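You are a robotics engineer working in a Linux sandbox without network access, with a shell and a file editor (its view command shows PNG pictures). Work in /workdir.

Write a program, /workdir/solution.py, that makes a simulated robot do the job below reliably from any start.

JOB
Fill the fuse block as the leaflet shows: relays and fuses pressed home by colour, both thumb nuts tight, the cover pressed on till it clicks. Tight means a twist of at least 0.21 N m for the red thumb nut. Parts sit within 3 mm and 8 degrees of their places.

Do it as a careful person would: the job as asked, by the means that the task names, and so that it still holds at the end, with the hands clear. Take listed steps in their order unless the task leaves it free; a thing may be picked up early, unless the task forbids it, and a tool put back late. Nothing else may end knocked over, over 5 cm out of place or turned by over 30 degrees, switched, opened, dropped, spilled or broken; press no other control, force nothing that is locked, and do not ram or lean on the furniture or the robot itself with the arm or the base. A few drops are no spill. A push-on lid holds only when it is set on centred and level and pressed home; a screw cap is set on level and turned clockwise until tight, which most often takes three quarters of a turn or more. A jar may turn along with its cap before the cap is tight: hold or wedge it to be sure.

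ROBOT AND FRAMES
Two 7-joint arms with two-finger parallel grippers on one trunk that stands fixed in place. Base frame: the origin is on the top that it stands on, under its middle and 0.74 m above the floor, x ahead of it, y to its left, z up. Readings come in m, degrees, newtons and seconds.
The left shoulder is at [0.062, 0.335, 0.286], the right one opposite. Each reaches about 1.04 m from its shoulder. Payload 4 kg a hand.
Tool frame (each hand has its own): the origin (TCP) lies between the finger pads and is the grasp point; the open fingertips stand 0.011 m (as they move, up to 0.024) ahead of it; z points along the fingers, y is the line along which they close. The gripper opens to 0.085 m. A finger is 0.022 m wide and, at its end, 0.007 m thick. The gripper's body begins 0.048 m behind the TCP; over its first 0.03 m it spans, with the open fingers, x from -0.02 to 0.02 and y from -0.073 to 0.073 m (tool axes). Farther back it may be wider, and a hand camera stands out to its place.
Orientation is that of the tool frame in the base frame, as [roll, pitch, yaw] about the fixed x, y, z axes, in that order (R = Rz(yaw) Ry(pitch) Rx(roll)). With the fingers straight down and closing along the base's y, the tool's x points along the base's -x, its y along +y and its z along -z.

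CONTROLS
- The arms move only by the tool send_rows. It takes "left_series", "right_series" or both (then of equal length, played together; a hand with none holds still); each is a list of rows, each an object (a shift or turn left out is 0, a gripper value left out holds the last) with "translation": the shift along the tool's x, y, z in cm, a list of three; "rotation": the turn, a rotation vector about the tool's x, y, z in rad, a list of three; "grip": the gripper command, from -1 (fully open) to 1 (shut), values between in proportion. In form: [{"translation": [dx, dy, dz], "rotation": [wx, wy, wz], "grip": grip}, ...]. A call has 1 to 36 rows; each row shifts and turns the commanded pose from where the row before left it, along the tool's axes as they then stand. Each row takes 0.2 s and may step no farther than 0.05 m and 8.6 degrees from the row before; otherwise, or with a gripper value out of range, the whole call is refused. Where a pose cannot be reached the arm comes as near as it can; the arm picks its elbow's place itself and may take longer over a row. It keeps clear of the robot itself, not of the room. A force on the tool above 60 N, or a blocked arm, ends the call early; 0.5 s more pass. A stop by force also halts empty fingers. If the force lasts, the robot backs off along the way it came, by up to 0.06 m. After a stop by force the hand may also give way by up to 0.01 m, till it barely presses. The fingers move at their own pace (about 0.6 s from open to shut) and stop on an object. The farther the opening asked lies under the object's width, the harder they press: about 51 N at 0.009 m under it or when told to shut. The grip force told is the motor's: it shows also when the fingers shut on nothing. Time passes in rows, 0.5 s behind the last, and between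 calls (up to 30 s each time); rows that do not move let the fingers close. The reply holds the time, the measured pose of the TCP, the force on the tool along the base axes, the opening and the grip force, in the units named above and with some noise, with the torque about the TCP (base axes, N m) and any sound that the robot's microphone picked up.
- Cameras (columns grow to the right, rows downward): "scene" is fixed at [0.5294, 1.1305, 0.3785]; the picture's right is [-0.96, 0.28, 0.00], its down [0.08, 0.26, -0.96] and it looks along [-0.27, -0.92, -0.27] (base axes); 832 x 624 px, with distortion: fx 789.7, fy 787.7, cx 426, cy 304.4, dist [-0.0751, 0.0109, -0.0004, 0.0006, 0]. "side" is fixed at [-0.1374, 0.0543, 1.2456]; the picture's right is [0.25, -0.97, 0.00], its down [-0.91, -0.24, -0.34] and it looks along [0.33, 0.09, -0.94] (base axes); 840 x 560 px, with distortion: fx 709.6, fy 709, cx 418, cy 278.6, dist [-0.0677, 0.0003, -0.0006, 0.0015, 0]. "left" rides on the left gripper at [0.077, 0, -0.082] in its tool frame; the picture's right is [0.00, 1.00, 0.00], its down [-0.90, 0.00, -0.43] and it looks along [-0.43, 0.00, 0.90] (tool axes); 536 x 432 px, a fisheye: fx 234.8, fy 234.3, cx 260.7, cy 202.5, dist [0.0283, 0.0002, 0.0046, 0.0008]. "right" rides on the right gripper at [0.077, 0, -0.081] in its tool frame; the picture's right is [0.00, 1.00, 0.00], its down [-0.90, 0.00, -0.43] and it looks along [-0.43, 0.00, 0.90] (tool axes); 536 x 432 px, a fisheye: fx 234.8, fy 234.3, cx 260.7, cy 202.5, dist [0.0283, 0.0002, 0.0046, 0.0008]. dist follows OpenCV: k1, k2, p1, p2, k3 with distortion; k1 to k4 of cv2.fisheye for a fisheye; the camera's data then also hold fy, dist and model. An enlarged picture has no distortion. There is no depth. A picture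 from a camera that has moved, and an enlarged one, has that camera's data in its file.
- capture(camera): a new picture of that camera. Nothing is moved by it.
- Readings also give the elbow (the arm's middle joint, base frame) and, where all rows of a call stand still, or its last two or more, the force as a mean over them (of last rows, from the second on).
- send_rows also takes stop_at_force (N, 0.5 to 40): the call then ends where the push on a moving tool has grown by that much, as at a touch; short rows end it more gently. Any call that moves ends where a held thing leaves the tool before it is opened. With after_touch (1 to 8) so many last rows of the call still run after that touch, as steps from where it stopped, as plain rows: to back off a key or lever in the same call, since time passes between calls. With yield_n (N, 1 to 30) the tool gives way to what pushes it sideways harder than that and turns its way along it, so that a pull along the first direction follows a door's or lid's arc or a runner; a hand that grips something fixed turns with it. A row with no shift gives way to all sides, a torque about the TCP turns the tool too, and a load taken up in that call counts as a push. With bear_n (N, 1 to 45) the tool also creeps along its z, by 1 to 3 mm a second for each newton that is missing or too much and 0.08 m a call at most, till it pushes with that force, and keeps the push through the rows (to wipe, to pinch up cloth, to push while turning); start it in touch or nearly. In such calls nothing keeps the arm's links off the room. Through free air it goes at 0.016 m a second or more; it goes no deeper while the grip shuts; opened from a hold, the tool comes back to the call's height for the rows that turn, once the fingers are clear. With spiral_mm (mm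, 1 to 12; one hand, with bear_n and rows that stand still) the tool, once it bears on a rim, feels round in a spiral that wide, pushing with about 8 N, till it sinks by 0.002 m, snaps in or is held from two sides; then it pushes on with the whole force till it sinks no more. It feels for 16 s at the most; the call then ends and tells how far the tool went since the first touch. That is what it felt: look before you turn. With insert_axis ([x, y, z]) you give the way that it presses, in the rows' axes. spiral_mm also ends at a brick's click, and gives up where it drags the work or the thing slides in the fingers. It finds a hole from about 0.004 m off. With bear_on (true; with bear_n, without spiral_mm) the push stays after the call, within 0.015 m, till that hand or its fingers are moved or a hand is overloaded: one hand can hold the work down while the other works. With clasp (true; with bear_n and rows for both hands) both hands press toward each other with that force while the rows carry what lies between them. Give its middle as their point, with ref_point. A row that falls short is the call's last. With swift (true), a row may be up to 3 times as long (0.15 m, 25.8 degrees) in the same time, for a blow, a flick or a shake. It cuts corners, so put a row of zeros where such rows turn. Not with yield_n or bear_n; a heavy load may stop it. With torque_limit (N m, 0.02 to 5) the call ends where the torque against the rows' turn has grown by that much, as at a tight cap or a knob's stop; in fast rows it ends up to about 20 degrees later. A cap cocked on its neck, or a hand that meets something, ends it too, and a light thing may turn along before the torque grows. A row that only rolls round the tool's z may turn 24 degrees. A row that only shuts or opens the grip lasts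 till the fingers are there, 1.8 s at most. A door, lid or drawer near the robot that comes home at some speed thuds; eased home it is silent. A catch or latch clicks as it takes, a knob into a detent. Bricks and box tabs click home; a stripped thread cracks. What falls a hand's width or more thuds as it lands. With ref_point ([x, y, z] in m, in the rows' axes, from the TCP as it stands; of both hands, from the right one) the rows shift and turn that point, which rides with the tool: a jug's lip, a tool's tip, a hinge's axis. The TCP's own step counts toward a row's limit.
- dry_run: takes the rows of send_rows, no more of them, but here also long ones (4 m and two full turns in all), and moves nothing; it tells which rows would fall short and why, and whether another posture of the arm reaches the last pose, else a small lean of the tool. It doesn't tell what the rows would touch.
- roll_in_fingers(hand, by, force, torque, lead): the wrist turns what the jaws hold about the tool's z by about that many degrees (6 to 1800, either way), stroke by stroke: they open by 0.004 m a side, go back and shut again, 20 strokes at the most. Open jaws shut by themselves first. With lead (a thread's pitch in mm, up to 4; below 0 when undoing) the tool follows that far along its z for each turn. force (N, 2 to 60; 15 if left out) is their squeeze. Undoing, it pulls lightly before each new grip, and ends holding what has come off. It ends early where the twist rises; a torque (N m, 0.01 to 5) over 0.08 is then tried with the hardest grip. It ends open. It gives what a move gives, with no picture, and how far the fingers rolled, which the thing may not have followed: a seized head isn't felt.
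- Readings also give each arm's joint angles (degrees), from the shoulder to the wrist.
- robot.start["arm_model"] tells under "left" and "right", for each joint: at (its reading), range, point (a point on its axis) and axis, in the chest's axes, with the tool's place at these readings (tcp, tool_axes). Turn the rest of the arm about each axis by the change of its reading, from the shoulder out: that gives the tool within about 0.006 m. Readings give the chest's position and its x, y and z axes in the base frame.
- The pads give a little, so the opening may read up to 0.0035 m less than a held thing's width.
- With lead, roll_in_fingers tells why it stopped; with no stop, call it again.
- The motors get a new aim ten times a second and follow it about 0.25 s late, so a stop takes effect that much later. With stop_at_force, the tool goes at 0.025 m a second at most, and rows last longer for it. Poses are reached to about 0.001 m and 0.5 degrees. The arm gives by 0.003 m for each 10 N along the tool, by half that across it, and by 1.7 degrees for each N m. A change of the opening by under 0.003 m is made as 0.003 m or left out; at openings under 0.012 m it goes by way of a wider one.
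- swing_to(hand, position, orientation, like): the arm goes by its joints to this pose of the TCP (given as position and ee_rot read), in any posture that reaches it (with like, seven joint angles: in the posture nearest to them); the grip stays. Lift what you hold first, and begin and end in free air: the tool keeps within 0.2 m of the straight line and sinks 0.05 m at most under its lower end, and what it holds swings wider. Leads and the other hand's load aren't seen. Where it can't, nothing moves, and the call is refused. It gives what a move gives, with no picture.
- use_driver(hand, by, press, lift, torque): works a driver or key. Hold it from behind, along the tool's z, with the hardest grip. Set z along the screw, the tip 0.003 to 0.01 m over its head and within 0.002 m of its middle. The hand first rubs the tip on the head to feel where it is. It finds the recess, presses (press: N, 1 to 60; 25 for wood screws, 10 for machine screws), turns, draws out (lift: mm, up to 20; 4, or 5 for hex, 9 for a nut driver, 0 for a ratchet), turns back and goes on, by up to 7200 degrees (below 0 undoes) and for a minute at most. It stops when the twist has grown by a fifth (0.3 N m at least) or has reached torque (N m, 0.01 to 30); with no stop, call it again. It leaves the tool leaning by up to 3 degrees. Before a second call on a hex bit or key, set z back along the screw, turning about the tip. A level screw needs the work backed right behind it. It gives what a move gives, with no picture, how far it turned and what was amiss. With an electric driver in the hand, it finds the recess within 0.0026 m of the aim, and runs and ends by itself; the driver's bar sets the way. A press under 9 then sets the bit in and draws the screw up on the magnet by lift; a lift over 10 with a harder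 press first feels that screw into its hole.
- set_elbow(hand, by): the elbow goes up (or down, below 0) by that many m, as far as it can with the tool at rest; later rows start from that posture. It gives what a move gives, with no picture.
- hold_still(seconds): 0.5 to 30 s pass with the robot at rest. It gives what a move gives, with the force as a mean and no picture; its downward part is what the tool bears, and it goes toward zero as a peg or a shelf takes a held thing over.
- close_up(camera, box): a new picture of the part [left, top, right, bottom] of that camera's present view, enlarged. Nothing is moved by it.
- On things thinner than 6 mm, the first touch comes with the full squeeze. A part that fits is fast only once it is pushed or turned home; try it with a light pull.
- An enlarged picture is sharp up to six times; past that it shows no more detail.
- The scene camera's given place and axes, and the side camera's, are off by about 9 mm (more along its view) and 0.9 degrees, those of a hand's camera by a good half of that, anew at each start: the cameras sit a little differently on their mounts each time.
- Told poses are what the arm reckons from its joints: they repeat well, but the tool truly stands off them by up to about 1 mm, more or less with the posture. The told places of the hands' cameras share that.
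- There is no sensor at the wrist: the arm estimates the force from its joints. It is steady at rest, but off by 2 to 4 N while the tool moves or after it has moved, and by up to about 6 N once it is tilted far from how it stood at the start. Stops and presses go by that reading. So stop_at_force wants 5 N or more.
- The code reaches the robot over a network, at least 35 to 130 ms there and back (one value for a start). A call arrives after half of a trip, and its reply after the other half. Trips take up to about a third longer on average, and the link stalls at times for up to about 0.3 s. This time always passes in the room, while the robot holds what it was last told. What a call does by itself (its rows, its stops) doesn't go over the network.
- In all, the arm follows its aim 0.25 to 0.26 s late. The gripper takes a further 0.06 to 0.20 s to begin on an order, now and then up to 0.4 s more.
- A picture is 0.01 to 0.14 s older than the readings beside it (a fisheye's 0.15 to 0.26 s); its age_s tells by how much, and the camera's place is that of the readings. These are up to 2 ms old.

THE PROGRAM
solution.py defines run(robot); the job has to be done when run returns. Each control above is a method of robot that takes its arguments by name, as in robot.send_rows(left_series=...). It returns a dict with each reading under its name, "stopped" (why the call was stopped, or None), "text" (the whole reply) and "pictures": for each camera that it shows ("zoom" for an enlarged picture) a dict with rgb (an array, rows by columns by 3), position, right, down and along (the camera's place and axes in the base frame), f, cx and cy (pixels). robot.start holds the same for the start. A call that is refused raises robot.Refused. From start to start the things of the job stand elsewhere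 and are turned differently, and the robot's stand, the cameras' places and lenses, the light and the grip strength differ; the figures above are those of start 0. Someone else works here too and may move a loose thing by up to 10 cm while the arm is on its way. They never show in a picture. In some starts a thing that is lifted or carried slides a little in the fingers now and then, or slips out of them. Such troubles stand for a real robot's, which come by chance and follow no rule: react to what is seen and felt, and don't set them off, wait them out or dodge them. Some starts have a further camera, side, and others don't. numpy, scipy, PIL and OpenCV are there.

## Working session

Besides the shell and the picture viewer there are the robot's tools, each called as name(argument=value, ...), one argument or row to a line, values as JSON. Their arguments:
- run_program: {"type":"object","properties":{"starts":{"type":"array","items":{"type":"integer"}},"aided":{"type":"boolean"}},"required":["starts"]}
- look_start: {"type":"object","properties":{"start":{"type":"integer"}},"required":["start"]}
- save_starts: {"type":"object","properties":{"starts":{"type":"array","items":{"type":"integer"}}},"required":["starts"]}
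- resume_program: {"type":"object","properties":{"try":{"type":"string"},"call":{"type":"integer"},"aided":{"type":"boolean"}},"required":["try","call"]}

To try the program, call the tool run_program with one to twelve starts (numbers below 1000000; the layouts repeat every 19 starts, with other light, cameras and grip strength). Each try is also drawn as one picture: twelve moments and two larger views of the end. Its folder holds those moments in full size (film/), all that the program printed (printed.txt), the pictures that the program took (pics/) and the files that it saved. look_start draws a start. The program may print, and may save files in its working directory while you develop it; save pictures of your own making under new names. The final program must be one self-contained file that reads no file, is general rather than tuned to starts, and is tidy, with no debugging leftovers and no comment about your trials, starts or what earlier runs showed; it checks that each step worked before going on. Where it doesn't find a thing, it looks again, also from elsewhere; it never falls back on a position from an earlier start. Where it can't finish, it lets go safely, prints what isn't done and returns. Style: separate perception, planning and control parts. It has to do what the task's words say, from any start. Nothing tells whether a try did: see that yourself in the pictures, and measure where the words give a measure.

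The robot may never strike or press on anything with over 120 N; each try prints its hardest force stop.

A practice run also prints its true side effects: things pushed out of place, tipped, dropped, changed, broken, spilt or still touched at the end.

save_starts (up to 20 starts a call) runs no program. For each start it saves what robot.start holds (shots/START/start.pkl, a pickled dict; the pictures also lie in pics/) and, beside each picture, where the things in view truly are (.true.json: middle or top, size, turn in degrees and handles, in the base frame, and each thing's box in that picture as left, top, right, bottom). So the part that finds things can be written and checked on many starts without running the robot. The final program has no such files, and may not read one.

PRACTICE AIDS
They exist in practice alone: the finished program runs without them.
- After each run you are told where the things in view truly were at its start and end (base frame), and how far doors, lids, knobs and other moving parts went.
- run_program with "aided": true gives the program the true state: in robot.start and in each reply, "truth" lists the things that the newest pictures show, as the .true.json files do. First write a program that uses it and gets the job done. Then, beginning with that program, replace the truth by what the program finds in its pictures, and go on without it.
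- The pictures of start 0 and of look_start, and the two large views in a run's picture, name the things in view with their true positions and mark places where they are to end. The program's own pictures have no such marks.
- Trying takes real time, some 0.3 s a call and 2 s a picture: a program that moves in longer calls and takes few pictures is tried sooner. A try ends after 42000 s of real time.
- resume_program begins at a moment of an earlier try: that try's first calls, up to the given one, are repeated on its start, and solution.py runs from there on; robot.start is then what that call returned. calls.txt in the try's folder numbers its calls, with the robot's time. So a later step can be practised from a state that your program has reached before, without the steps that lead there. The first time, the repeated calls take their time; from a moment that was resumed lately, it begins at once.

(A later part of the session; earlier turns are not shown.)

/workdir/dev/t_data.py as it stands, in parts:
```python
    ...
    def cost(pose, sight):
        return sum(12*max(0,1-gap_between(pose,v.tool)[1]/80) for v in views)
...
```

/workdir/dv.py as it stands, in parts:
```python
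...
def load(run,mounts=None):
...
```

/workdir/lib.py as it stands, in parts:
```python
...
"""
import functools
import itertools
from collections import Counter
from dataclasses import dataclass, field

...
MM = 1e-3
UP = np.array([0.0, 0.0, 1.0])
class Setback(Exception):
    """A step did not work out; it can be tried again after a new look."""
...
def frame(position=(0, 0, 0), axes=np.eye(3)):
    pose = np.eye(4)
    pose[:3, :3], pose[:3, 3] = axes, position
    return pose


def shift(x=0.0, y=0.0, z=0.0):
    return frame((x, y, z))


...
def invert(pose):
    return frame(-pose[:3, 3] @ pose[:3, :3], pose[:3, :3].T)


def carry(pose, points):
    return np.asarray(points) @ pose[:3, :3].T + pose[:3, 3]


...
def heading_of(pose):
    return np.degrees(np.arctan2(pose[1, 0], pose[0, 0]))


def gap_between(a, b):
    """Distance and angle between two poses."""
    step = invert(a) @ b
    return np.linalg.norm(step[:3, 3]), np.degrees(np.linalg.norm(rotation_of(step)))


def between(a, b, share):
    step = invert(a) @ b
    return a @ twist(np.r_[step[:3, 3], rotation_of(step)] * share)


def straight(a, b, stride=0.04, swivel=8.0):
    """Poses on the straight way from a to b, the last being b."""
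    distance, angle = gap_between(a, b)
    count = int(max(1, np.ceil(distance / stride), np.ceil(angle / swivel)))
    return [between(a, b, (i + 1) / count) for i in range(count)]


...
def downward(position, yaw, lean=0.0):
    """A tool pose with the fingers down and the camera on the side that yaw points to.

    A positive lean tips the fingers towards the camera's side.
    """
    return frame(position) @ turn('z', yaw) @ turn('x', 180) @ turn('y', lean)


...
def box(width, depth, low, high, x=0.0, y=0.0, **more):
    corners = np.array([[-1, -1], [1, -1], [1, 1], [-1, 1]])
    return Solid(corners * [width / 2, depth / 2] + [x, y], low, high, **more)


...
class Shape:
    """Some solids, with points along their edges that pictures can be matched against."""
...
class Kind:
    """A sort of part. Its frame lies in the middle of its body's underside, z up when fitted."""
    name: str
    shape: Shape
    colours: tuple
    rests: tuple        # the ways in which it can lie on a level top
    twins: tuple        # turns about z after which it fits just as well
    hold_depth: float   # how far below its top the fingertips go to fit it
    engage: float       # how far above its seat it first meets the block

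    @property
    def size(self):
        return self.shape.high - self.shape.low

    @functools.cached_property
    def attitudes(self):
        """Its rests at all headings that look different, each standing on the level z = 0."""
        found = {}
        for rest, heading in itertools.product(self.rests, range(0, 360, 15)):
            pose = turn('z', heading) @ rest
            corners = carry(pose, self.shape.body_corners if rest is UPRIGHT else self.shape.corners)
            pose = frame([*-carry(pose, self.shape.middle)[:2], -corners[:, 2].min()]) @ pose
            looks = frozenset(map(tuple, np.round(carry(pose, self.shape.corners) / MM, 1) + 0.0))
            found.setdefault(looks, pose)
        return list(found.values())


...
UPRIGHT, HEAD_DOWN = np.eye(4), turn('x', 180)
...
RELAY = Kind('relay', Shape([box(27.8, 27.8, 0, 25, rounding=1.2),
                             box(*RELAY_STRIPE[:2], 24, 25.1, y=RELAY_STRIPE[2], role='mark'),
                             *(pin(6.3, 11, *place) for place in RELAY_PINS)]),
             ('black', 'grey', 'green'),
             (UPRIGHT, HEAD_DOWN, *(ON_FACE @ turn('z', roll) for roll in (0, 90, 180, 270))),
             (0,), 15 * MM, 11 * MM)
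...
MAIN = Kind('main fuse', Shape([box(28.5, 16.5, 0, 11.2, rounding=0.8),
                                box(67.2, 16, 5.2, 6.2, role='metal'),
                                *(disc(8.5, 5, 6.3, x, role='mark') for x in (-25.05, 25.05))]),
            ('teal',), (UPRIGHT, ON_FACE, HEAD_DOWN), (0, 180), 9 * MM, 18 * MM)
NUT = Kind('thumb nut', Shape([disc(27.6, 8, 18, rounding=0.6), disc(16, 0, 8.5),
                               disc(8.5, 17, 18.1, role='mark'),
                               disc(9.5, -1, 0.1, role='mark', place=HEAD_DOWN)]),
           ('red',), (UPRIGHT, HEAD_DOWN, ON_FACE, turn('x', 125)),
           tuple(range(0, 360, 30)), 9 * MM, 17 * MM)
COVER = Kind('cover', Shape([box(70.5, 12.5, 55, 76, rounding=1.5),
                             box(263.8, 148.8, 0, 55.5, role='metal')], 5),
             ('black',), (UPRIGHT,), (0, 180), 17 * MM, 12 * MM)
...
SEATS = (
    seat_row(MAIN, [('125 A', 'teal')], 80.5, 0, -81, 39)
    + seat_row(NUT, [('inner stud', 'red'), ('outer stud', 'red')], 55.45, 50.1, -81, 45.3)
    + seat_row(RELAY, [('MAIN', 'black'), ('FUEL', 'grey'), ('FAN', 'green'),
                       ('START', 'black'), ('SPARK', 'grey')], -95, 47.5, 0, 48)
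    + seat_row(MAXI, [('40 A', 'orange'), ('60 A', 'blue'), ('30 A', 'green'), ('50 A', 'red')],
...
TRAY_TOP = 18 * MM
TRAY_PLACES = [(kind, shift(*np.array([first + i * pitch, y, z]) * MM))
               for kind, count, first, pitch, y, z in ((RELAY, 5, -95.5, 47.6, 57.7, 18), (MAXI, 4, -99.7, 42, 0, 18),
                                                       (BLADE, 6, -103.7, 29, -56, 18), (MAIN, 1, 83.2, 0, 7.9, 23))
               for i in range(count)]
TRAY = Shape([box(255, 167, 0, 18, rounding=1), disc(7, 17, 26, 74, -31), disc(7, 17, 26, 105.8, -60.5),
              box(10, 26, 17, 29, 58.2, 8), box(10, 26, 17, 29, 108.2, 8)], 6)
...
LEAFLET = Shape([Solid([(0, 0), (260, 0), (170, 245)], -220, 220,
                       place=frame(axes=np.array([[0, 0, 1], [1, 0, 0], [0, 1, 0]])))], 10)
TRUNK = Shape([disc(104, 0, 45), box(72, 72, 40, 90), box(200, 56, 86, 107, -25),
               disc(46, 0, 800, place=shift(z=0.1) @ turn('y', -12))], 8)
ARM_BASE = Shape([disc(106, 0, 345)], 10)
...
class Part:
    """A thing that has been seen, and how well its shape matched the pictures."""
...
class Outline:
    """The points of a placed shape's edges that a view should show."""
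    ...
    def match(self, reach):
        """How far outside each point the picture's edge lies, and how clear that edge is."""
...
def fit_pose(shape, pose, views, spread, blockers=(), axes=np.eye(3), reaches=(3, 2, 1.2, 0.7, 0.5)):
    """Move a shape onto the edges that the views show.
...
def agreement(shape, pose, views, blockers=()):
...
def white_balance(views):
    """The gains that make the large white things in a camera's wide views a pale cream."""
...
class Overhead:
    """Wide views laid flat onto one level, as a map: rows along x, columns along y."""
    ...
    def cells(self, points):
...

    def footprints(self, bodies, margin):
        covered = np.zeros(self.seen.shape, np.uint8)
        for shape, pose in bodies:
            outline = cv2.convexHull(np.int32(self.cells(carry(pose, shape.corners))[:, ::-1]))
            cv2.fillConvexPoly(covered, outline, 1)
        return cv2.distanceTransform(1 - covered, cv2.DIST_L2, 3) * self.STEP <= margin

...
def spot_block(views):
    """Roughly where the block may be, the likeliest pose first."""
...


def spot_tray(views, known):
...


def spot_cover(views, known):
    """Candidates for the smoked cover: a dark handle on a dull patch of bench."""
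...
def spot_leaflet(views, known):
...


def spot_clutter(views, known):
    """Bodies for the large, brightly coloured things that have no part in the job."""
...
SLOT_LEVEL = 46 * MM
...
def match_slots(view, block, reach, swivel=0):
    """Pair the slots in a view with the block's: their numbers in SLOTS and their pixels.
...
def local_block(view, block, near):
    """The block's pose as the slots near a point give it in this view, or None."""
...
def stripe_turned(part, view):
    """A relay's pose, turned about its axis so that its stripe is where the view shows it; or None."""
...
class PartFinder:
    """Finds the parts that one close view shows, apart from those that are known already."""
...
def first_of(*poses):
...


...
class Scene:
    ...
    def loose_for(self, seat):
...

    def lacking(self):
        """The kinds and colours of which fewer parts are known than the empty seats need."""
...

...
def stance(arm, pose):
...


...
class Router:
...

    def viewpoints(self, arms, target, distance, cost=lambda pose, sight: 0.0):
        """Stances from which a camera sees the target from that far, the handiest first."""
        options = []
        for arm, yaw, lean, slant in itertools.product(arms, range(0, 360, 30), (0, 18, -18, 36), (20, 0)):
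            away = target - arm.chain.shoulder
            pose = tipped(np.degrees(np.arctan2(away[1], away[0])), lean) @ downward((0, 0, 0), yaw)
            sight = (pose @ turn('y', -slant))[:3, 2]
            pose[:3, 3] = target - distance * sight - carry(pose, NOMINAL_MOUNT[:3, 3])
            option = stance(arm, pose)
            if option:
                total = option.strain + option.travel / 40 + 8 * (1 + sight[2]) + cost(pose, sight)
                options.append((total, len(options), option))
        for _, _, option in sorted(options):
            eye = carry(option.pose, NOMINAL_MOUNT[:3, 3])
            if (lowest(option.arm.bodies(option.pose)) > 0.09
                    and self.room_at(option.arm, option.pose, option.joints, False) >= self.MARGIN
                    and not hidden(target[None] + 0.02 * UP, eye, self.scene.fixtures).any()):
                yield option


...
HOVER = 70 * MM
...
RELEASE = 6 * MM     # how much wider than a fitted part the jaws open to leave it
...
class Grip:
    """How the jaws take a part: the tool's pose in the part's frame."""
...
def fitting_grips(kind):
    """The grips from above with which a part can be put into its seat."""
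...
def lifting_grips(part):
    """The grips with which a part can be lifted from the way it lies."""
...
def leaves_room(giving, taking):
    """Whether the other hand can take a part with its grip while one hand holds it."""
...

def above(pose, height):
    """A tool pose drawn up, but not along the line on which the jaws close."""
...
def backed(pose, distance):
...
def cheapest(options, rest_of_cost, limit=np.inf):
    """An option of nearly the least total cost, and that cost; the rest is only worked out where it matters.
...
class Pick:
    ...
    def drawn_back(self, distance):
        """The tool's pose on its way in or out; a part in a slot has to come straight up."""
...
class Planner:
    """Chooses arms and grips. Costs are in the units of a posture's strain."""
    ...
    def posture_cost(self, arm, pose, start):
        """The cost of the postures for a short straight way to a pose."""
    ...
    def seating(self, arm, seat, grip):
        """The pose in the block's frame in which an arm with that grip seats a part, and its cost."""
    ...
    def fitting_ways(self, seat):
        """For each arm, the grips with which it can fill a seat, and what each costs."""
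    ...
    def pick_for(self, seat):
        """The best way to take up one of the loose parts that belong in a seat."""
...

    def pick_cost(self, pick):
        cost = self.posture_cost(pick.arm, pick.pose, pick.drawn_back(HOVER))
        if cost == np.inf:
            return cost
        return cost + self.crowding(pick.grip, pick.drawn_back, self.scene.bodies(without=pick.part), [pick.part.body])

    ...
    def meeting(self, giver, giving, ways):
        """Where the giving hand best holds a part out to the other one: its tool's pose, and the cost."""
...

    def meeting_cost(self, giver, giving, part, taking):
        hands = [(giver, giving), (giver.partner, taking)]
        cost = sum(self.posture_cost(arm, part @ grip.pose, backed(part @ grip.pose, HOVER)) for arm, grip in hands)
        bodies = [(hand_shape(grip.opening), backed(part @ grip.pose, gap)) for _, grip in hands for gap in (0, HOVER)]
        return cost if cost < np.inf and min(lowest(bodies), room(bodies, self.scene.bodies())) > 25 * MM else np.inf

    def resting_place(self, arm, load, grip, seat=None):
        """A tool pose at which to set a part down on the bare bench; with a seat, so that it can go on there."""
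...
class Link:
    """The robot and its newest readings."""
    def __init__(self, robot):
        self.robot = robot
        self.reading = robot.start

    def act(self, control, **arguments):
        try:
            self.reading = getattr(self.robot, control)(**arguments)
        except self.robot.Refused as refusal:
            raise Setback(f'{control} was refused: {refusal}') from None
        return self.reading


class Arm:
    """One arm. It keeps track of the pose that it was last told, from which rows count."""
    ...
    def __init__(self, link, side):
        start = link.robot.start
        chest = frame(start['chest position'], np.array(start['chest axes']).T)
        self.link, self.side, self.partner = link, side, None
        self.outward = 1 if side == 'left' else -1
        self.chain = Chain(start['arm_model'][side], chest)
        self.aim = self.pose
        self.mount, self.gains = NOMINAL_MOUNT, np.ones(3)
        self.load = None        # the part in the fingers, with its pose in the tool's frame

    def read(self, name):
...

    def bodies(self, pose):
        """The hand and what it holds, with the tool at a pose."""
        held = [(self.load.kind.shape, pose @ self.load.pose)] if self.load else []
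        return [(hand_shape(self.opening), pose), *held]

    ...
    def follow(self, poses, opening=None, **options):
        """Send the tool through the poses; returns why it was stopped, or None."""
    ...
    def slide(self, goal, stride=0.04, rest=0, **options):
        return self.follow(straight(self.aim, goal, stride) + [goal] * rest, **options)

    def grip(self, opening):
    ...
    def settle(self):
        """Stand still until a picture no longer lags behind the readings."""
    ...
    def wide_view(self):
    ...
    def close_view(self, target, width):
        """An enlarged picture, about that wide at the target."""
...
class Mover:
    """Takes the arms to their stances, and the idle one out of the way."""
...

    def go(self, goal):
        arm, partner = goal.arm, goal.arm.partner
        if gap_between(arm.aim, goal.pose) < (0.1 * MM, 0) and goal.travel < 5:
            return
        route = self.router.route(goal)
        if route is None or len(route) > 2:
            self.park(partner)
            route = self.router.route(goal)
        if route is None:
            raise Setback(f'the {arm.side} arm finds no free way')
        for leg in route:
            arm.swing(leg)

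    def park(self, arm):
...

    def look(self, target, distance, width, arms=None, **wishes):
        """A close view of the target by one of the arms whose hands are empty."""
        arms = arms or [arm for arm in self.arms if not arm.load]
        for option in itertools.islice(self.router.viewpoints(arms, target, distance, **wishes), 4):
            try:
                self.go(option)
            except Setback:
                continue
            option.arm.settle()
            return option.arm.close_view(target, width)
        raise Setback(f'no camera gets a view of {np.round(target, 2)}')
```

```bash
cd /workdir && git init -q 2>/dev/null; git add -A src dev *.py >/dev/null 2>&1; git commit -qm "detector, planner" 2>/dev/null
python - <<'E'
p='src/38_parts.py'; s=open(p).read()
s+='''

def settled(part, eye):
    """A part's pose, moved along the line of sight onto the top that it rests on; None if there is none."""
    pose, shape = part.pose, part.kind.shape
    axis = np.abs(pose[2, :3]).argmax()
    level = Rotation.align_vectors([UP], [pose[:3, axis] * np.sign(pose[2, axis])])[0]
    if level.magnitude() < np.radians(4):
        pose = frame(part.middle) @ frame(axes=level.as_matrix()) @ frame(-part.middle) @ pose
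    low, body_low = (carry(pose, corners)[:, 2].min() for corners in (shape.corners, shape.body_corners))
    gaps = [low, low - TRAY_TOP, *(body_low - place[2, 3] for kind, place in TRAY_PLACES if kind is part.kind)]
    gap, sight = min(gaps, key=abs), eye - part.middle
    return frame(-gap * sight / sight[2]) @ part.pose if abs(gap) < 3 * MM else None


def refit(part, view, blockers):
    """Match a loose part with a new view. Tells whether it is still there; None if the view can't tell."""
    shape = part.kind.shape
    if Outline(shape, part.pose, view, [*blockers, *view.hands]).in_sight < 0.6:
        return None
    moved = replace(part, pose=fit_pose(shape, part.pose, [view], (2, 2, 0.3, 2.5, 2.5, 6), blockers))
    resting = settled(moved, view.eye)
    if resting is None:
        pose = fit_pose(shape, moved.pose, [*part.views[-2:], view], PartFinder.PROPPED, blockers)
    else:
        pose = fit_pose(shape, resting, [view], (1, 1, 0.1, 2, 2, 3), blockers, reaches=(1, 0.7, 0.5))
    quality = agreement(shape, pose, [view], blockers).quality
    if quality > 0.45:
        part.pose, part.quality, part.views = pose, quality, [*part.views[-2:], view]
    return quality > 0.45


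def between_pads(part):
    """A held part's pose in the tool's frame, squared up and centred as the shut jaws force it."""
    axes = part.pose[:3, :3]
    if part.kind is NUT:
        facing = np.array([0.0, 1.0, 0.0]) - axes[1, 2] * axes[:, 2]
    else:
        index = np.abs(axes[1]).argmax()
        facing = axes[:, index] * np.sign(axes[1, index])
    square = Rotation.align_vectors([[0, 1, 0]], [facing])[0].as_matrix()
    middle = carry(part.pose, np.mean(part.kind.shape.bounds, 0))
    return frame(middle * [1, 0, 1], square) @ frame(-middle) @ part.pose
'''
open(p,'w').write(s)
p='src/00_head.py'; s=open(p).read()
s=s.replace("import dataclass, field","import dataclass, field, replace")
open(p,'w').write(s)
p='src/60_control.py'; s=open(p).read()
s=s.replace('''        self.reading = robot.start
''','''        self.reading = robot.start
        self.clicks = 0     # how many snaps and clicks have been heard
''')
s=s.replace('''        return self.reading

''','''        self.clicks += bool(re.search(r'heard:.*(snap|click)', self.reading['text']))
        return self.reading

''',1)
s=s.replace('''        self.load = None        # the part in the fingers, with its pose in the tool's frame
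''','''        self.block = None       # the block's pose as this arm reckons it
        self.load = None        # the part in the fingers, with its pose in the tool's frame
        self.load_width = 0.0
''')
s=s.replace('''    def bodies(self, pose):''','''    @property
    def holding(self):
        return self.load is not None and abs(self.opening - self.load_width) < 2.5 * MM

    @property
    def load_grip(self):
        return Grip(invert(self.load.pose), self.load_width)

    @property
    def load_in_place(self):
        return replace(self.load, pose=self.pose @ self.load.pose)

    def bodies(self, pose):''')
s=s.replace('''        return self.follow(straight(self.aim, goal, stride) + [goal] * rest, **options)
''','''        """Go straight to a pose that has to be reached."""
        stopped = self.follow(straight(self.aim, goal, stride) + [goal] * rest, **options)
        if stopped or self.aim is not goal and gap_between(self.aim, goal)[0] > MM:
            raise Setback(f'the {self.side} hand did not get through: {stopped or "it fell short"}')

    def bear(self, force, seconds, **options):
        """Push straight down with a force."""
        self.follow([self.aim] * round(seconds / 0.2), bear_n=force, insert_axis=(-self.aim[2, :3]).tolist(), **options)
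''')
open(p,'w').write(s)
p='src/00_head.py'; s=open(p).read()
s=s.replace("import itertools\n","import itertools\nimport re\n")
open(p,'w').write(s)
p='src/70_survey.py'; s=open(p).read()
s=s.replace('''        if gap_between(arm.aim, goal.pose) < (0.1 * MM, 0) and goal.travel < 5:
            return
''','''        if goal.travel < 0.5:
            return
''')
s+='''

class Surveyor:
    """Keeps the scene up to date by looking."""
    TILE = 0.19
    UNSEEN = (Shape([box(900, 2200, 0, 230, 600)], 50), UPRIGHT)    # all that may stand on the bench

    def __init__(self, arms, scene, mover):
        self.arms, self.scene, self.mover = arms, scene, mover

    def begin(self):
        """Find the large things, and how each camera sits on its hand."""
        feet = list(self.scene.fixtures)
        for ahead in (0.35, 0.43, 0.3):
            self.scene.fixtures = [*feet, self.UNSEEN]
            views = self.overview(ahead)
            for block, _ in spot_block(views):
                self.scene.fixtures, self.scene.block, self.scene.tray = list(feet), block, None
                self.scene.tray = spot_tray(views, self.scene.bodies())[0][0]
                self.scene.fixtures.append((LEAFLET, spot_leaflet(views, self.scene.bodies())[0][0]))
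                self.scene.fixtures += spot_clutter(views, self.scene.bodies())
                if all(self.calibrate(arm) for arm in self.arms):
                    self.scene.block = between(*(arm.block for arm in self.arms), 0.5)
                    self.find_tray(views)
                    self.find_cover(views)
                    return
        raise Setback('the fuse block is not to be seen')

    def overview(self, ahead=0.35):
        """Wide views of the whole bench."""
        views = []
        for arm in self.arms[::-1]:
            own = []
            for side in (0.6, 0.36, 0.12):
                self.mover.go(stance(arm, downward([ahead, side * arm.outward, 0.42], 0)))
                arm.settle()
                own.append(arm.wide_view())
            arm.gains = white_balance(own)
            for view in own:
                view.gains = arm.gains
            views += own
        self.scene.bench = Overhead(views, 0.0)
        return views

    def calibrate(self, arm):
        """Look at the block's slots from several sides; tells whether they were there."""
        sightings, tools = [], []
        for _ in range(7):
            view = self.mover.look(carry(self.scene.block, [0, -0.045, SLOT_LEVEL]), 0.22, 0.27, [arm], unlike(tools))
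            slots, pixels = match_slots(view, self.scene.block, 30 * MM, 7)
            tools.append(view.tool)
            if len(slots) >= 12:
                sightings.append((view, slots, pixels))
            if len(sightings) == 4:
                arm.mount, arm.block, error = calibrate(sightings, self.scene.block)
                return error < 0.5 * MM
            if len(tools) - len(sightings) > 2:
                break
        return False

    def locate(self, shape, pose, width):
        """A large thing's pose from a close look at where it seems to be, and that view; or no pose."""
        view = self.mover.look(carry(pose, shape.middle), 0.3, width)
        pose = fit_pose(shape, pose, [view], (10, 10, 0.3, 0.2, 0.2, 5), reaches=(10, 6, 3, 2, 1))
        return pose if agreement(shape, pose, [view]).quality > 0.55 else None, view

    def find_tray(self, views):
        self.scene.tray, last = None, self.scene.tray
        candidates = spot_tray(views, self.scene.bodies(loose=False))
        for self.scene.tray, _ in candidates:
            pose, view = self.locate(TRAY, self.scene.tray, 0.33)
            if pose is not None:
                self.scene.tray = pose
                return self.take_in(view)
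        self.scene.tray = candidates[0][0]

    def find_cover(self, views):
        self.scene.loose = [part for part in self.scene.loose if part.kind is not COVER]
        for guess, _ in spot_cover(views, self.scene.bodies(loose=False)):
            pose, view = self.locate(COVER.shape, guess, 0.36)
            if pose is not None:
                return self.scene.loose.append(Part(COVER, 'black', pose, views=[view]))

    def take_in(self, view, thorough=False):
        """Drop the parts that a close view shows to be gone, and add the new ones in it."""
        scene = self.scene
        scene.loose = [part for part in scene.loose if refit(part, view, scene.bodies(without=part)) is not False]
        scene.loose += PartFinder(view, scene, [*scene.loose, *scene.fitted.values()]).search(thorough)

    def search(self, centre, enough):
        """Look the bench over, outwards from a point and in ever wider rounds, until enough is found."""
        looked = []
        for radius, offset in itertools.product((0.42, 0.8), (0, 0.5)):
            grid = centre[:2] + self.TILE * (np.argwhere(np.ones((9, 9))) - 4 + offset)
            tiles = [tile for tile in grid if np.linalg.norm(tile - centre[:2]) < radius and self.scene.bench.near(tile)
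                     and tuple(tile) not in looked]
            last = centre[:2]
            while tiles and not enough():
                last = tiles.pop(np.argmin([np.linalg.norm(tile - last) + np.linalg.norm(tile - centre[:2]) for tile in tiles]))
                looked.append(tuple(last))
                with contextlib.suppress(Setback):
                    self.take_in(self.mover.look(np.r_[last, 0.01], 0.35, 0.26), thorough=offset > 0)


def unlike(tools):
    """A cost for views with the hand turned as it was before."""
    return lambda pose, sight: sum(12 * max(0, 1 - gap_between(pose, tool)[1] / 80) for tool in tools)
'''
s=s.replace("def look(self, target, distance, width, arms=None, **wishes):","def look(self, target, distance, width, arms=None, cost=None):").replace("distance, **wishes), 4)","distance, cost), 4)")
open(p,'w').write(s)
p='src/42_route.py'; s=open(p).read()
s=s.replace("cost=lambda pose, sight: 0.0):","cost=None):").replace("+ cost(pose, sight)\n","+ (cost(pose, sight) if cost else 0)\n")
open(p,'w').write(s)
p='src/00_head.py'; s=open(p).read()
s=s.replace("import functools\n","import contextlib\nimport functools\n")
open(p,'w').write(s)
p='src/34_overview.py'; s=open(p).read()
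s=s.replace('''    def footprints(self''','''    def near(self, point, reach=0.05):
        """Whether some of the bench lies within reach of a point."""
        low, high = np.maximum(self.cells([point - reach, point + reach]), 0).astype(int)
        return self.bench[low[0]:high[0], low[1]:high[1]].any()

    def footprints(self''')
open(p,'w').write(s)
p='src/44_grips.py'; s=open(p).read()
s=s.replace('''    def pick_cost(self, pick):''','''    def adjusted(self, pick, pose):
        """A pick fitted anew to its part, as near as can be to a tool pose; None if it is no longer free."""
        grips = fitting_grips(pick.part.kind) if pick.purpose == 'fit' else lifting_grips(pick.part)
        picks = [replace(pick, grip=grip) for grip in grips if grip.play == pick.grip.play]
        nearest = min(picks, key=lambda other: np.dot(gap_between(other.pose, pose), (1 / MM, 1)), default=None)
        return nearest if nearest and self.pick_cost(nearest) < np.inf else None

    def pick_cost(self, pick):''')
s=s.replace('''    def meeting_cost(self, giver, giving, part, taking):''','''    def taking(self, giver, ways):
        """The grip with which the other hand takes over what a hand holds out, or None."""
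        giving, taker = giver.load_grip, giver.partner
        poses = {grip: giver.load_in_place.pose @ grip.pose for _, grip in ways}
        options = [(cost + self.posture_cost(taker, poses[grip], backed(poses[grip], HOVER)), grip) for cost, grip in ways]
        return cheapest(options, lambda grip: 0.0 if leaves_room(giving, grip) else np.inf)[0]

    def meeting_cost(self, giver, giving, part, taking):''')
open(p,'w').write(s)
E
cat > src/72_handling.py <<'E'
# ======================================================================================
# Control: taking parts up, passing them on and setting them down
# ======================================================================================

TOUCH = 14      # the force at which a careful approach stops


class Handler:
    """Brings a part into a hand, in a grip with which it can be fitted."""

    def __init__(self, scene, planner, mover, surveyor):
        self.scene, self.planner, self.mover, self.surveyor = scene, planner, mover, surveyor

    def fetch(self, seat):
        """Returns the arm that then holds the part for a seat."""
        for _ in range(3):
            pick = self.approach(seat)
            self.take_up(pick)
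            if pick.purpose == 'fit':
                return pick.arm
            if pick.purpose == 'pass':
                self.hand_over(pick.arm, seat)
                return pick.arm.partner
            self.set_down(pick.arm, seat)
        raise Setback('the part does not come to lie where it can be gripped')

    def approach(self, seat):
        """Hover over a part for the seat until a close look agrees with the plan."""
        for _ in range(4):
            pick = self.planner.pick_for(seat)
            arm, planned = pick.arm, pick.pose
            self.planner.last = planned
            arm.grip(pick.grip.opening)
            self.mover.go(stance(arm, pick.drawn_back(HOVER)))
            arm.settle()
            self.surveyor.take_in(close_look(arm, pick.part, 0.13))
            if pick.part in self.scene.loose and (pick := self.planner.adjusted(pick, planned)):
                distance, angle = gap_between(pick.pose, planned)
                if distance < 8 * MM and angle < 15:
                    return pick
        raise Setback('the part does not stay where it was seen')

    def take_up(self, pick):
        arm, part = pick.arm, pick.part
        arm.slide(pick.drawn_back(25 * MM), 0.02, rest=2)
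        if not refit(part, close_look(arm, part, 0.06), self.scene.bodies(without=part)):
            raise Setback(f'the {part} is not where it was')
        pick = self.planner.adjusted(pick, pick.pose) or pick
        arm.slide(pick.drawn_back(12 * MM), 7 * MM)
        arm.slide(pick.pose, 4 * MM, rest=1, stop_at_force=TOUCH)
        self.scene.loose.remove(part)
        self.shut_on(arm, part, pick.grip)
        arm.slide(pick.drawn_back(15 * MM), 6 * MM)
        arm.slide(pick.drawn_back(HOVER), 0.02)
        self.check_hold(arm)

    def shut_on(self, arm, part, grip):
        arm.load = replace(part, pose=invert(arm.pose) @ part.pose, views=[])
        arm.load.pose, arm.load_width = between_pads(arm.load), grip.width
        arm.grip(0)
        self.check_hold(arm)

    @staticmethod
    def check_hold(arm):
        if not arm.holding:
            raise Setback(f'the {arm.load} is not in the {arm.side} hand')

    def hand_over(self, giver, seat):
        taker, ways = giver.partner, self.planner.fitting_ways(seat)[giver.partner]
        offer, _ = self.planner.meeting(giver, giver.load_grip, ways)
        if offer is None:
            raise Setback('the hands find no way to meet')
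        self.mover.go(stance(giver, offer))
        self.check_hold(giver)
        grip = None
        for gap in (HOVER, 25 * MM, 25 * MM):
            grip = self.planner.taking(giver, ways)
            if grip is None:
                raise Setback(f'the {giver.load} cannot be taken over as it is held')
            standoff = backed(giver.load_in_place.pose @ grip.pose, gap)
            if gap_between(taker.aim, standoff)[1] > 15 or gap == HOVER:
                if gap < HOVER:
                    taker.slide(backed(taker.aim, HOVER - gap))
                taker.grip(grip.opening)
                self.mover.go(stance(taker, backed(standoff, HOVER - gap)), alone=False)
            taker.slide(standoff, 0.02, rest=2)
            measure_load(giver, [close_look(arm, giver.load_in_place, 0.06) for arm in (giver, taker)], 3)
            if gap < HOVER and (grip := self.planner.taking(giver, ways)):
                pose = giver.load_in_place.pose @ grip.pose
                if gap_between(taker.aim, pose)[1] < 15:
                    break
        else:
            raise Setback('the hands do not come together')
        taker.slide(backed(pose, 10 * MM), 8 * MM)
        taker.slide(pose, 4 * MM, rest=1, stop_at_force=TOUCH)
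        self.shut_on(taker, giver.load_in_place, grip)
        giver.grip(giver.load_grip.opening)
        giver.load = None
        giver.slide(backed(giver.aim, 15 * MM), 8 * MM)
        giver.slide(backed(giver.aim, HOVER), 0.025)
        self.check_hold(taker)

    def set_down(self, arm, seat=None):
        """Lay the part on the bare bench; with a seat, so that it can go on there."""
        place = self.planner.resting_place(arm, arm.load, arm.load_grip, seat)
        self.mover.go(stance(arm, place.drawn_back(HOVER)))
        arm.slide(place.drawn_back(12 * MM), 0.02)
        arm.follow(straight(arm.aim, place.pose, 3 * MM), stop_at_force=TOUCH)
        arm.grip(place.grip.opening)
        arm.load = None
        self.scene.loose.append(place.part)
        arm.slide(place.drawn_back(HOVER), 0.02, rest=2)
        self.surveyor.take_in(close_look(arm, place.part, 0.13))


def close_look(arm, part, width):
    return arm.close_view(carry(part.pose, part.kind.shape.solids[0].rings[1]).mean(0) if part.kind is COVER else part.middle,
                          max(width, 2.6 * min(part.kind.shape.radius, 0.09)))


def measure_load(arm, views, doubt):
    """Match the part in a hand with some views; it may be off by about that many mm.

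    Returns how far it had moved in the fingers, in length and angle.
    """
    part, axes = arm.load_in_place, arm.pose[:3, :3]
    spread = (doubt, 0.7, doubt, 1, 4 * doubt, 1)
    part.pose = fit_pose(part.kind.shape, part.pose, views, spread, axes=axes, reaches=(4, 3, 2, 1.2, 0.7, 0.5))
    if agreement(part.kind.shape, part.pose, views).quality < 0.4:
        raise Setback(f'the {part} does not lie in the fingers as it should')
    change = gap_between(arm.pose @ arm.load.pose, part.pose)
    if part.kind is RELAY:
        part.pose = first_of(stripe_turned(part, views[-1]), part.pose)
    arm.load.pose = invert(arm.pose) @ part.pose
    return change
E
cat > src/74_fitting.py <<'E'
# ======================================================================================
# Control: putting parts into their seats
# ======================================================================================

NUT_TORQUE = 0.3
NUT_PITCH = 1.25


class Fitter:
    """Sets the part in a hand into its seat and makes it fast."""

    def __init__(self, scene, planner, mover):
        self.scene, self.planner, self.mover = scene, planner, mover

    def fit(self, arm, seat):
        clicks = arm.link.clicks
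        goal = self.line_up(arm, seat)
        self.enter(arm, seat, goal)
        if seat.kind is NUT:
            self.tighten(arm)
        elif seat.kind is not MAIN:
            for force in (30, 45):
                if arm.link.clicks == clicks:
                    arm.bear(force, 2.0)
        height = self.height(arm, goal)
        part = replace(arm.load, pose=goal)
        arm.grip(arm.load_width + RELEASE)
        arm.load = None
        self.scene.fitted[seat] = part
        arm.slide(above(arm.aim, 15 * MM), 8 * MM)
        arm.slide(above(arm.aim, HOVER - 15 * MM), 0.03, rest=2)
        view = close_look(arm, part, 0.08)
        pose = fit_pose(part.kind.shape, goal, [view], (0.4, 0.4, 4, 3, 3, 1), self.scene.bodies(without=part))
        note('fitted', seat.label, 'clicks', arm.link.clicks - clicks, 'h %.1f' % (height / MM), 'seen', ((pose - goal)[:3, 3] / MM).round(1),
             'q %.2f' % agreement(part.kind.shape, pose, [view], self.scene.bodies(without=part)).quality)

    def line_up(self, arm, seat):
        """Hold the part just over its seat; returns the pose that it is to end in."""
        for _ in range(2):
            pose, _ = self.planner.seating(arm, seat, arm.load_grip)
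            if pose is None:
                raise Setback(f'the {arm.side} arm cannot seat the {arm.load} as it is held')
            goal = arm.block @ pose
            self.mover.go(stance(arm, self.tool(arm, goal, HOVER)))
            Handler.check_hold(arm)
            arm.slide(self.tool(arm, goal, seat.kind.engage + 12 * MM), 0.02, rest=2)
            view = close_look(arm, arm.load_in_place, 0.11)
            before = arm.load.pose
            change = measure_load(arm, [view], 1)
            block = local_block(view, arm.block, goal[:3, 3])
            note('line_up', seat.label, arm.side, 'load', ((arm.load.pose - before)[:3, 3] / MM).round(1), 'ang %.1f' % change[1],
                 'block', None if block is None else ((block - arm.block)[:3, 3] / MM).round(1))
            if gap_between(before, arm.load.pose)[1] < 20:
                return first_of(block, arm.block) @ pose
        raise Setback(f'the {arm.load} does not stay put in the fingers')

    @staticmethod
    def tool(arm, goal, height):
        return shift(z=height) @ goal @ invert(arm.load.pose)

    @staticmethod
    def height(arm, goal):
        return arm.load_in_place.pose[2, 3] - goal[2, 3]

    def enter(self, arm, seat, goal):
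        engage = seat.kind.engage
        arm.slide(self.tool(arm, goal, engage + 2 * MM), 4 * MM, rest=1)
        arm.bear(10, 1.6)
        note('entered h %.1f' % (self.height(arm, goal) / MM), ((arm.load_in_place.pose - goal)[:2, 3] / MM).round(1))
        if self.height(arm, goal) > engage - 2 * MM:
            arm.bear(12, 2.0, spiral_mm=4)
            note('spiral h %.1f' % (self.height(arm, goal) / MM), ((arm.load_in_place.pose - goal)[:2, 3] / MM).round(1))
        if self.height(arm, goal) > engage - 2 * MM:
            raise Setback(f'the {arm.load} does not go in')

    def tighten(self, arm):
        for _ in range(3):
            reply = arm.link.act('roll_in_fingers', hand=arm.side, by=1800, force=15, torque=NUT_TORQUE, lead=NUT_PITCH)
            arm.aim = arm.pose
            note(reply['text'][-420:])
            if reply['stopped'] or 'tight' in reply['text']:
                return
E
cat > src/80_job.py <<'E'
# ======================================================================================
# The job
# ======================================================================================

class Job:
    """Fills the seats in the leaflet's order, trying each again after a setback."""
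    ATTEMPTS = 5

    def __init__(self, robot):
        link = Link(robot)
        self.arms = left, right = Arm(link, 'left'), Arm(link, 'right')
        left.partner, right.partner = right, left
        self.scene = Scene([(TRUNK, UPRIGHT), *((ARM_BASE, shift(*arm.chain.shoulder[:2])) for arm in self.arms)])
        self.mover, self.planner = Mover(self.arms, self.scene), Planner(self.arms, self.scene)
        self.surveyor = Surveyor(self.arms, self.scene, self.mover)
        self.handler = Handler(self.scene, self.planner, self.mover, self.surveyor)
        self.fitter = Fitter(self.scene, self.planner, self.mover)
        self.trouble_spot = None

    def do(self):
        self.surveyor.begin()
        self.trouble_spot = between(self.scene.tray, self.scene.block, 0.25)[:3, 3]
        self.surveyor.search(self.trouble_spot, lambda: not self.scene.lacking())
        note('surveyed', len(self.scene.loose), self.scene.lacking())
        for seat in SEATS:
            self.fill(seat)
        for arm in self.arms:
            self.mover.park(arm)

    def fill(self, seat):
        for _ in range(self.ATTEMPTS):
            try:
                self.surveyor.search(self.trouble_spot, lambda: self.scene.loose_for(seat))
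                self.fitter.fit(self.handler.fetch(seat), seat)
                return
            except Setback as setback:
                print(f'{seat.label}: {setback}')
                self.recover()

    def recover(self):
        """Draw the hands back and empty them."""
        for arm in self.arms:
            if arm.load and not arm.holding:
                self.trouble_spot, arm.load = arm.pose[:3, 3], None
                arm.grip(arm.load_width + RELEASE)
            with contextlib.suppress(Setback):
                if arm.pose[2, 3] < 0.2:
                    arm.slide(backed(arm.aim, 50 * MM), 0.015)
        for arm in self.arms:
            if arm.load:
                self.handler.set_down(arm)


def run(robot):
    Job(robot).do()
E
python - <<'E'
p='/workdir/src/70_survey.py'; s=open(p).read()
s=s.replace("def go(self, goal):\n","def go(self, goal, alone=True):\n        \"\"\"Swing to a stance; the other arm makes way where it has to, unless it has to stay.\"\"\"\n        if goal is None:\n            raise Setback('a pose is out of reach')\n")
s=s.replace("if route is None or len(route) > 2:","if alone and (route is None or len(route) > 2):")
open(p,'w').write(s)
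E
cat > dev/rec.py <<'E'
import pickle as _pk, time as _tm, traceback as _tb, sys as _sys
_REC=[]; _LOG=open('log.txt','w'); _J=[None]; _N=[0]; _EV=[]
np.set_printoptions(precision=3,suppress=True,linewidth=200)
def note(*a):
    t=_J[0].arms[0].link.reading['t'] if _J[0] else 0
    _LOG.write(f'#{_N[0]} t{t:.0f} v{len(_REC)} '+' '.join(str(x) for x in a).replace('\n',' | ')+'\n'); _LOG.flush()
def print(*a): note('PRINT',*a)
def _stack(): return [f.name for f in _tb.extract_stack() if f.filename==__file__ or 'solution' in f.filename][:-2] if '__file__' in globals() else [f.name for f in _tb.extract_stack()][-8:-2]
def _pt(p): return (p.kind.name,p.colour,p.pose.copy(),p.quality)
def _state():
    sc=_J[0].scene
    return dict(block=sc.block,tray=sc.tray,fixtures=[(None,p) if s in(TRUNK,ARM_BASE,LEAFLET) else ((s.low,s.high),p) for s,p in sc.fixtures],loose=[_pt(p) for p in sc.loose],fitted={SEATS.index(s):_pt(p) for s,p in sc.fitted.items()},
      loads={a.side:(_pt(a.load),a.load_width) for a in _J[0].arms if a.load})
_view_of=Arm.view_of
def _rec_view_of(self,pic):
    v=_view_of(self,pic)
    if pic is not self.link.robot.start['pictures'][self.side]:
        meta={k:x for k,x in pic.items() if k!='rgb'}; _N[0]+=1; st=_stack()
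        _REC.append(dict(tag='wide' if 'overview' in st else '/'.join(n for n in st if n not in('run','do','fill','close_view','close_look','view_of','<listcomp>','look','_w','_run')),meta=meta,png=cv2.imencode('.jpg',pic['rgb'],[cv2.IMWRITE_JPEG_QUALITY,98,cv2.IMWRITE_JPEG_SAMPLING_FACTOR,cv2.IMWRITE_JPEG_SAMPLING_FACTOR_444])[1],tool=self.pose,opening=self.opening,side=self.side,joints=self.joints,t=self.link.reading['t'],
            partner=(self.partner.opening,self.partner.pose),state=_state()))
    return v
Arm.view_of=_rec_view_of
_act=Link.act
def _rec_act(self,control,**k):
    _N[0]+=1
    r=_act(self,control,**k)
    extra=[l for l in r['text'].split('\n') if not re.match(r'(t:|left_|right_|chest)',l)]
    if extra or 'bear_n' in k:
        side=k.get('hand') or ('left' if 'left_series' in k else 'right')
        note('   ',control,side,{a:b for a,b in k.items() if a in('bear_n','spiral_mm','stop_at_force')},'F',r[side+'_force'],r.get(side+'_mean force',''),'w',r[side+'_opening'],*extra)
    return r
Link.act=_rec_act
def _wrap(cls,name,show):
    f=getattr(cls,name)
    def _w(self,*a,**k):
        t0=_tm.process_time(); r=f(self,*a,**k); s=show(r,*a)
        if s: note(name,s,'cpu %.1f'%(_tm.process_time()-t0))
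        return r
    setattr(cls,name,_w)
_wrap(Planner,'pick_for',lambda p,seat:f'== {seat.label}: {p.arm.side} {p.purpose} {p.part} at {p.part.middle} q{p.part.quality:.2f} up {p.part.pose[2,2]:.2f} lean {np.degrees(np.arccos(min(1,-p.pose[2,2]))):.0f} gripcost {p.grip.cost:.1f}')
_wrap(Planner,'resting_place',lambda p,*a:f'{p.part.middle}')
_wrap(Surveyor,'calibrate',lambda ok,a:f'{a.side} {ok} '+(str(a.block[:2,3])+' %.2f'%heading_of(a.block) if ok else ''))
_run=run
def run(robot):
    init=Job.__init__
    def _i(self,r): init(self,r); _J[0]=self
    Job.__init__=_i
    try: _run(robot)
    except Exception: note('CRASH',_tb.format_exc()); raise
    finally:
        J=_J[0]; note('END')
        _pk.dump(dict(views=_REC,mounts={a.side:a.mount for a in J.arms},blocks={a.side:a.block for a in J.arms},gains={a.side:a.gains for a in J.arms},end=_state()),open('rec.pkl','wb'))
E
python build.py dev/rec.py && ./py -m pyflakes lib.py 2>/dev/null | head
```

```text
2171 lines
```

run_program(
  starts=[21],
)

```text
start 21: the program ran to its end; ended at 5286 s after 2907 calls; force stops 0; side effects: none; picture: runs/014_start21/film.png
truly, at the start (base frame, m): main fuse middle [0.385, -0.223, 0.028], turned -85.0 degrees; black plug-in relay middle [0.428, -0.135, 0.025], turned -85.0 degrees; grey plug-in relay middle [0.419, -0.04, 0.025], turned -85.0 degrees; green plug-in relay middle [0.432, -0.183, 0.025], turned -85.0 degrees; black plug-in relay middle [0.436, -0.231, 0.025], turned -85.0 degrees; grey plug-in relay middle [0.424, -0.088, 0.025], turned -85.0 degrees; orange maxi fuse middle [0.368, -0.124, 0.023], turned -85.0 degrees; blue maxi fuse middle [0.361, -0.041, 0.023], turned -85.0 degrees; green maxi fuse middle [0.372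, -0.166, 0.023], turned -85.0 degrees; red maxi fuse middle [0.365, -0.083, 0.023], turned -85.0 degrees; red blade fuse middle [0.09, -0.051, 0.002], turned -125.0 degrees; blue blade fuse middle [0.367, 0.04, 0.002], turned -41.0 degrees; beige blade fuse middle [0.318, -0.186, 0.021], turned -85.0 degrees; yellow blade fuse middle [0.277, 0.037, 0.002], turned -16.0 degrees; blue blade fuse middle [0.121, -0.101, 0.002], turned 174.0 degrees; green blade fuse middle [0.128, 0.075, 0.002], turned -57.0 degrees
truly, at the end (base frame, m): main fuse middle [0.278, 0.109, 0.045], turned -90.0 degrees; black plug-in relay middle [0.428, -0.135, 0.025], turned -85.0 degrees; grey plug-in relay middle [0.419, -0.041, 0.025], turned -88.0 degrees; green plug-in relay middle [0.432, -0.184, 0.025], turned -85.0 degrees; black plug-in relay middle [0.435, -0.231, 0.025], turned -85.0 degrees; grey plug-in relay middle [0.423, -0.088, 0.025], turned -87.0 degrees; orange maxi fuse middle [0.3, 0.293, 0.054], turned -90.0 degrees; blue maxi fuse middle [0.361, -0.041, 0.023], turned -85.0 degrees; green maxi fuse middle [0.372, -0.166, 0.023], turned -85.0 degrees; red maxi fuse middle [0.365, -0.083, 0.023], turned -85.0 degrees; red blade fuse middle [0.15, -0.048, 0.002], turned 0.0 degrees; blue blade fuse middle [0.367, 0.04, 0.002], turned -41.0 degrees; beige blade fuse middle [0.318, -0.186, 0.021], turned -85.0 degrees; yellow blade fuse middle [0.277, 0.037, 0.002], turned -16.0 degrees; blue blade fuse middle [0.21, 0.013, 0.002], turned 0.0 degrees; green blade fuse middle [0.264, 0.171, 0.051], turned 90.0 degrees
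```

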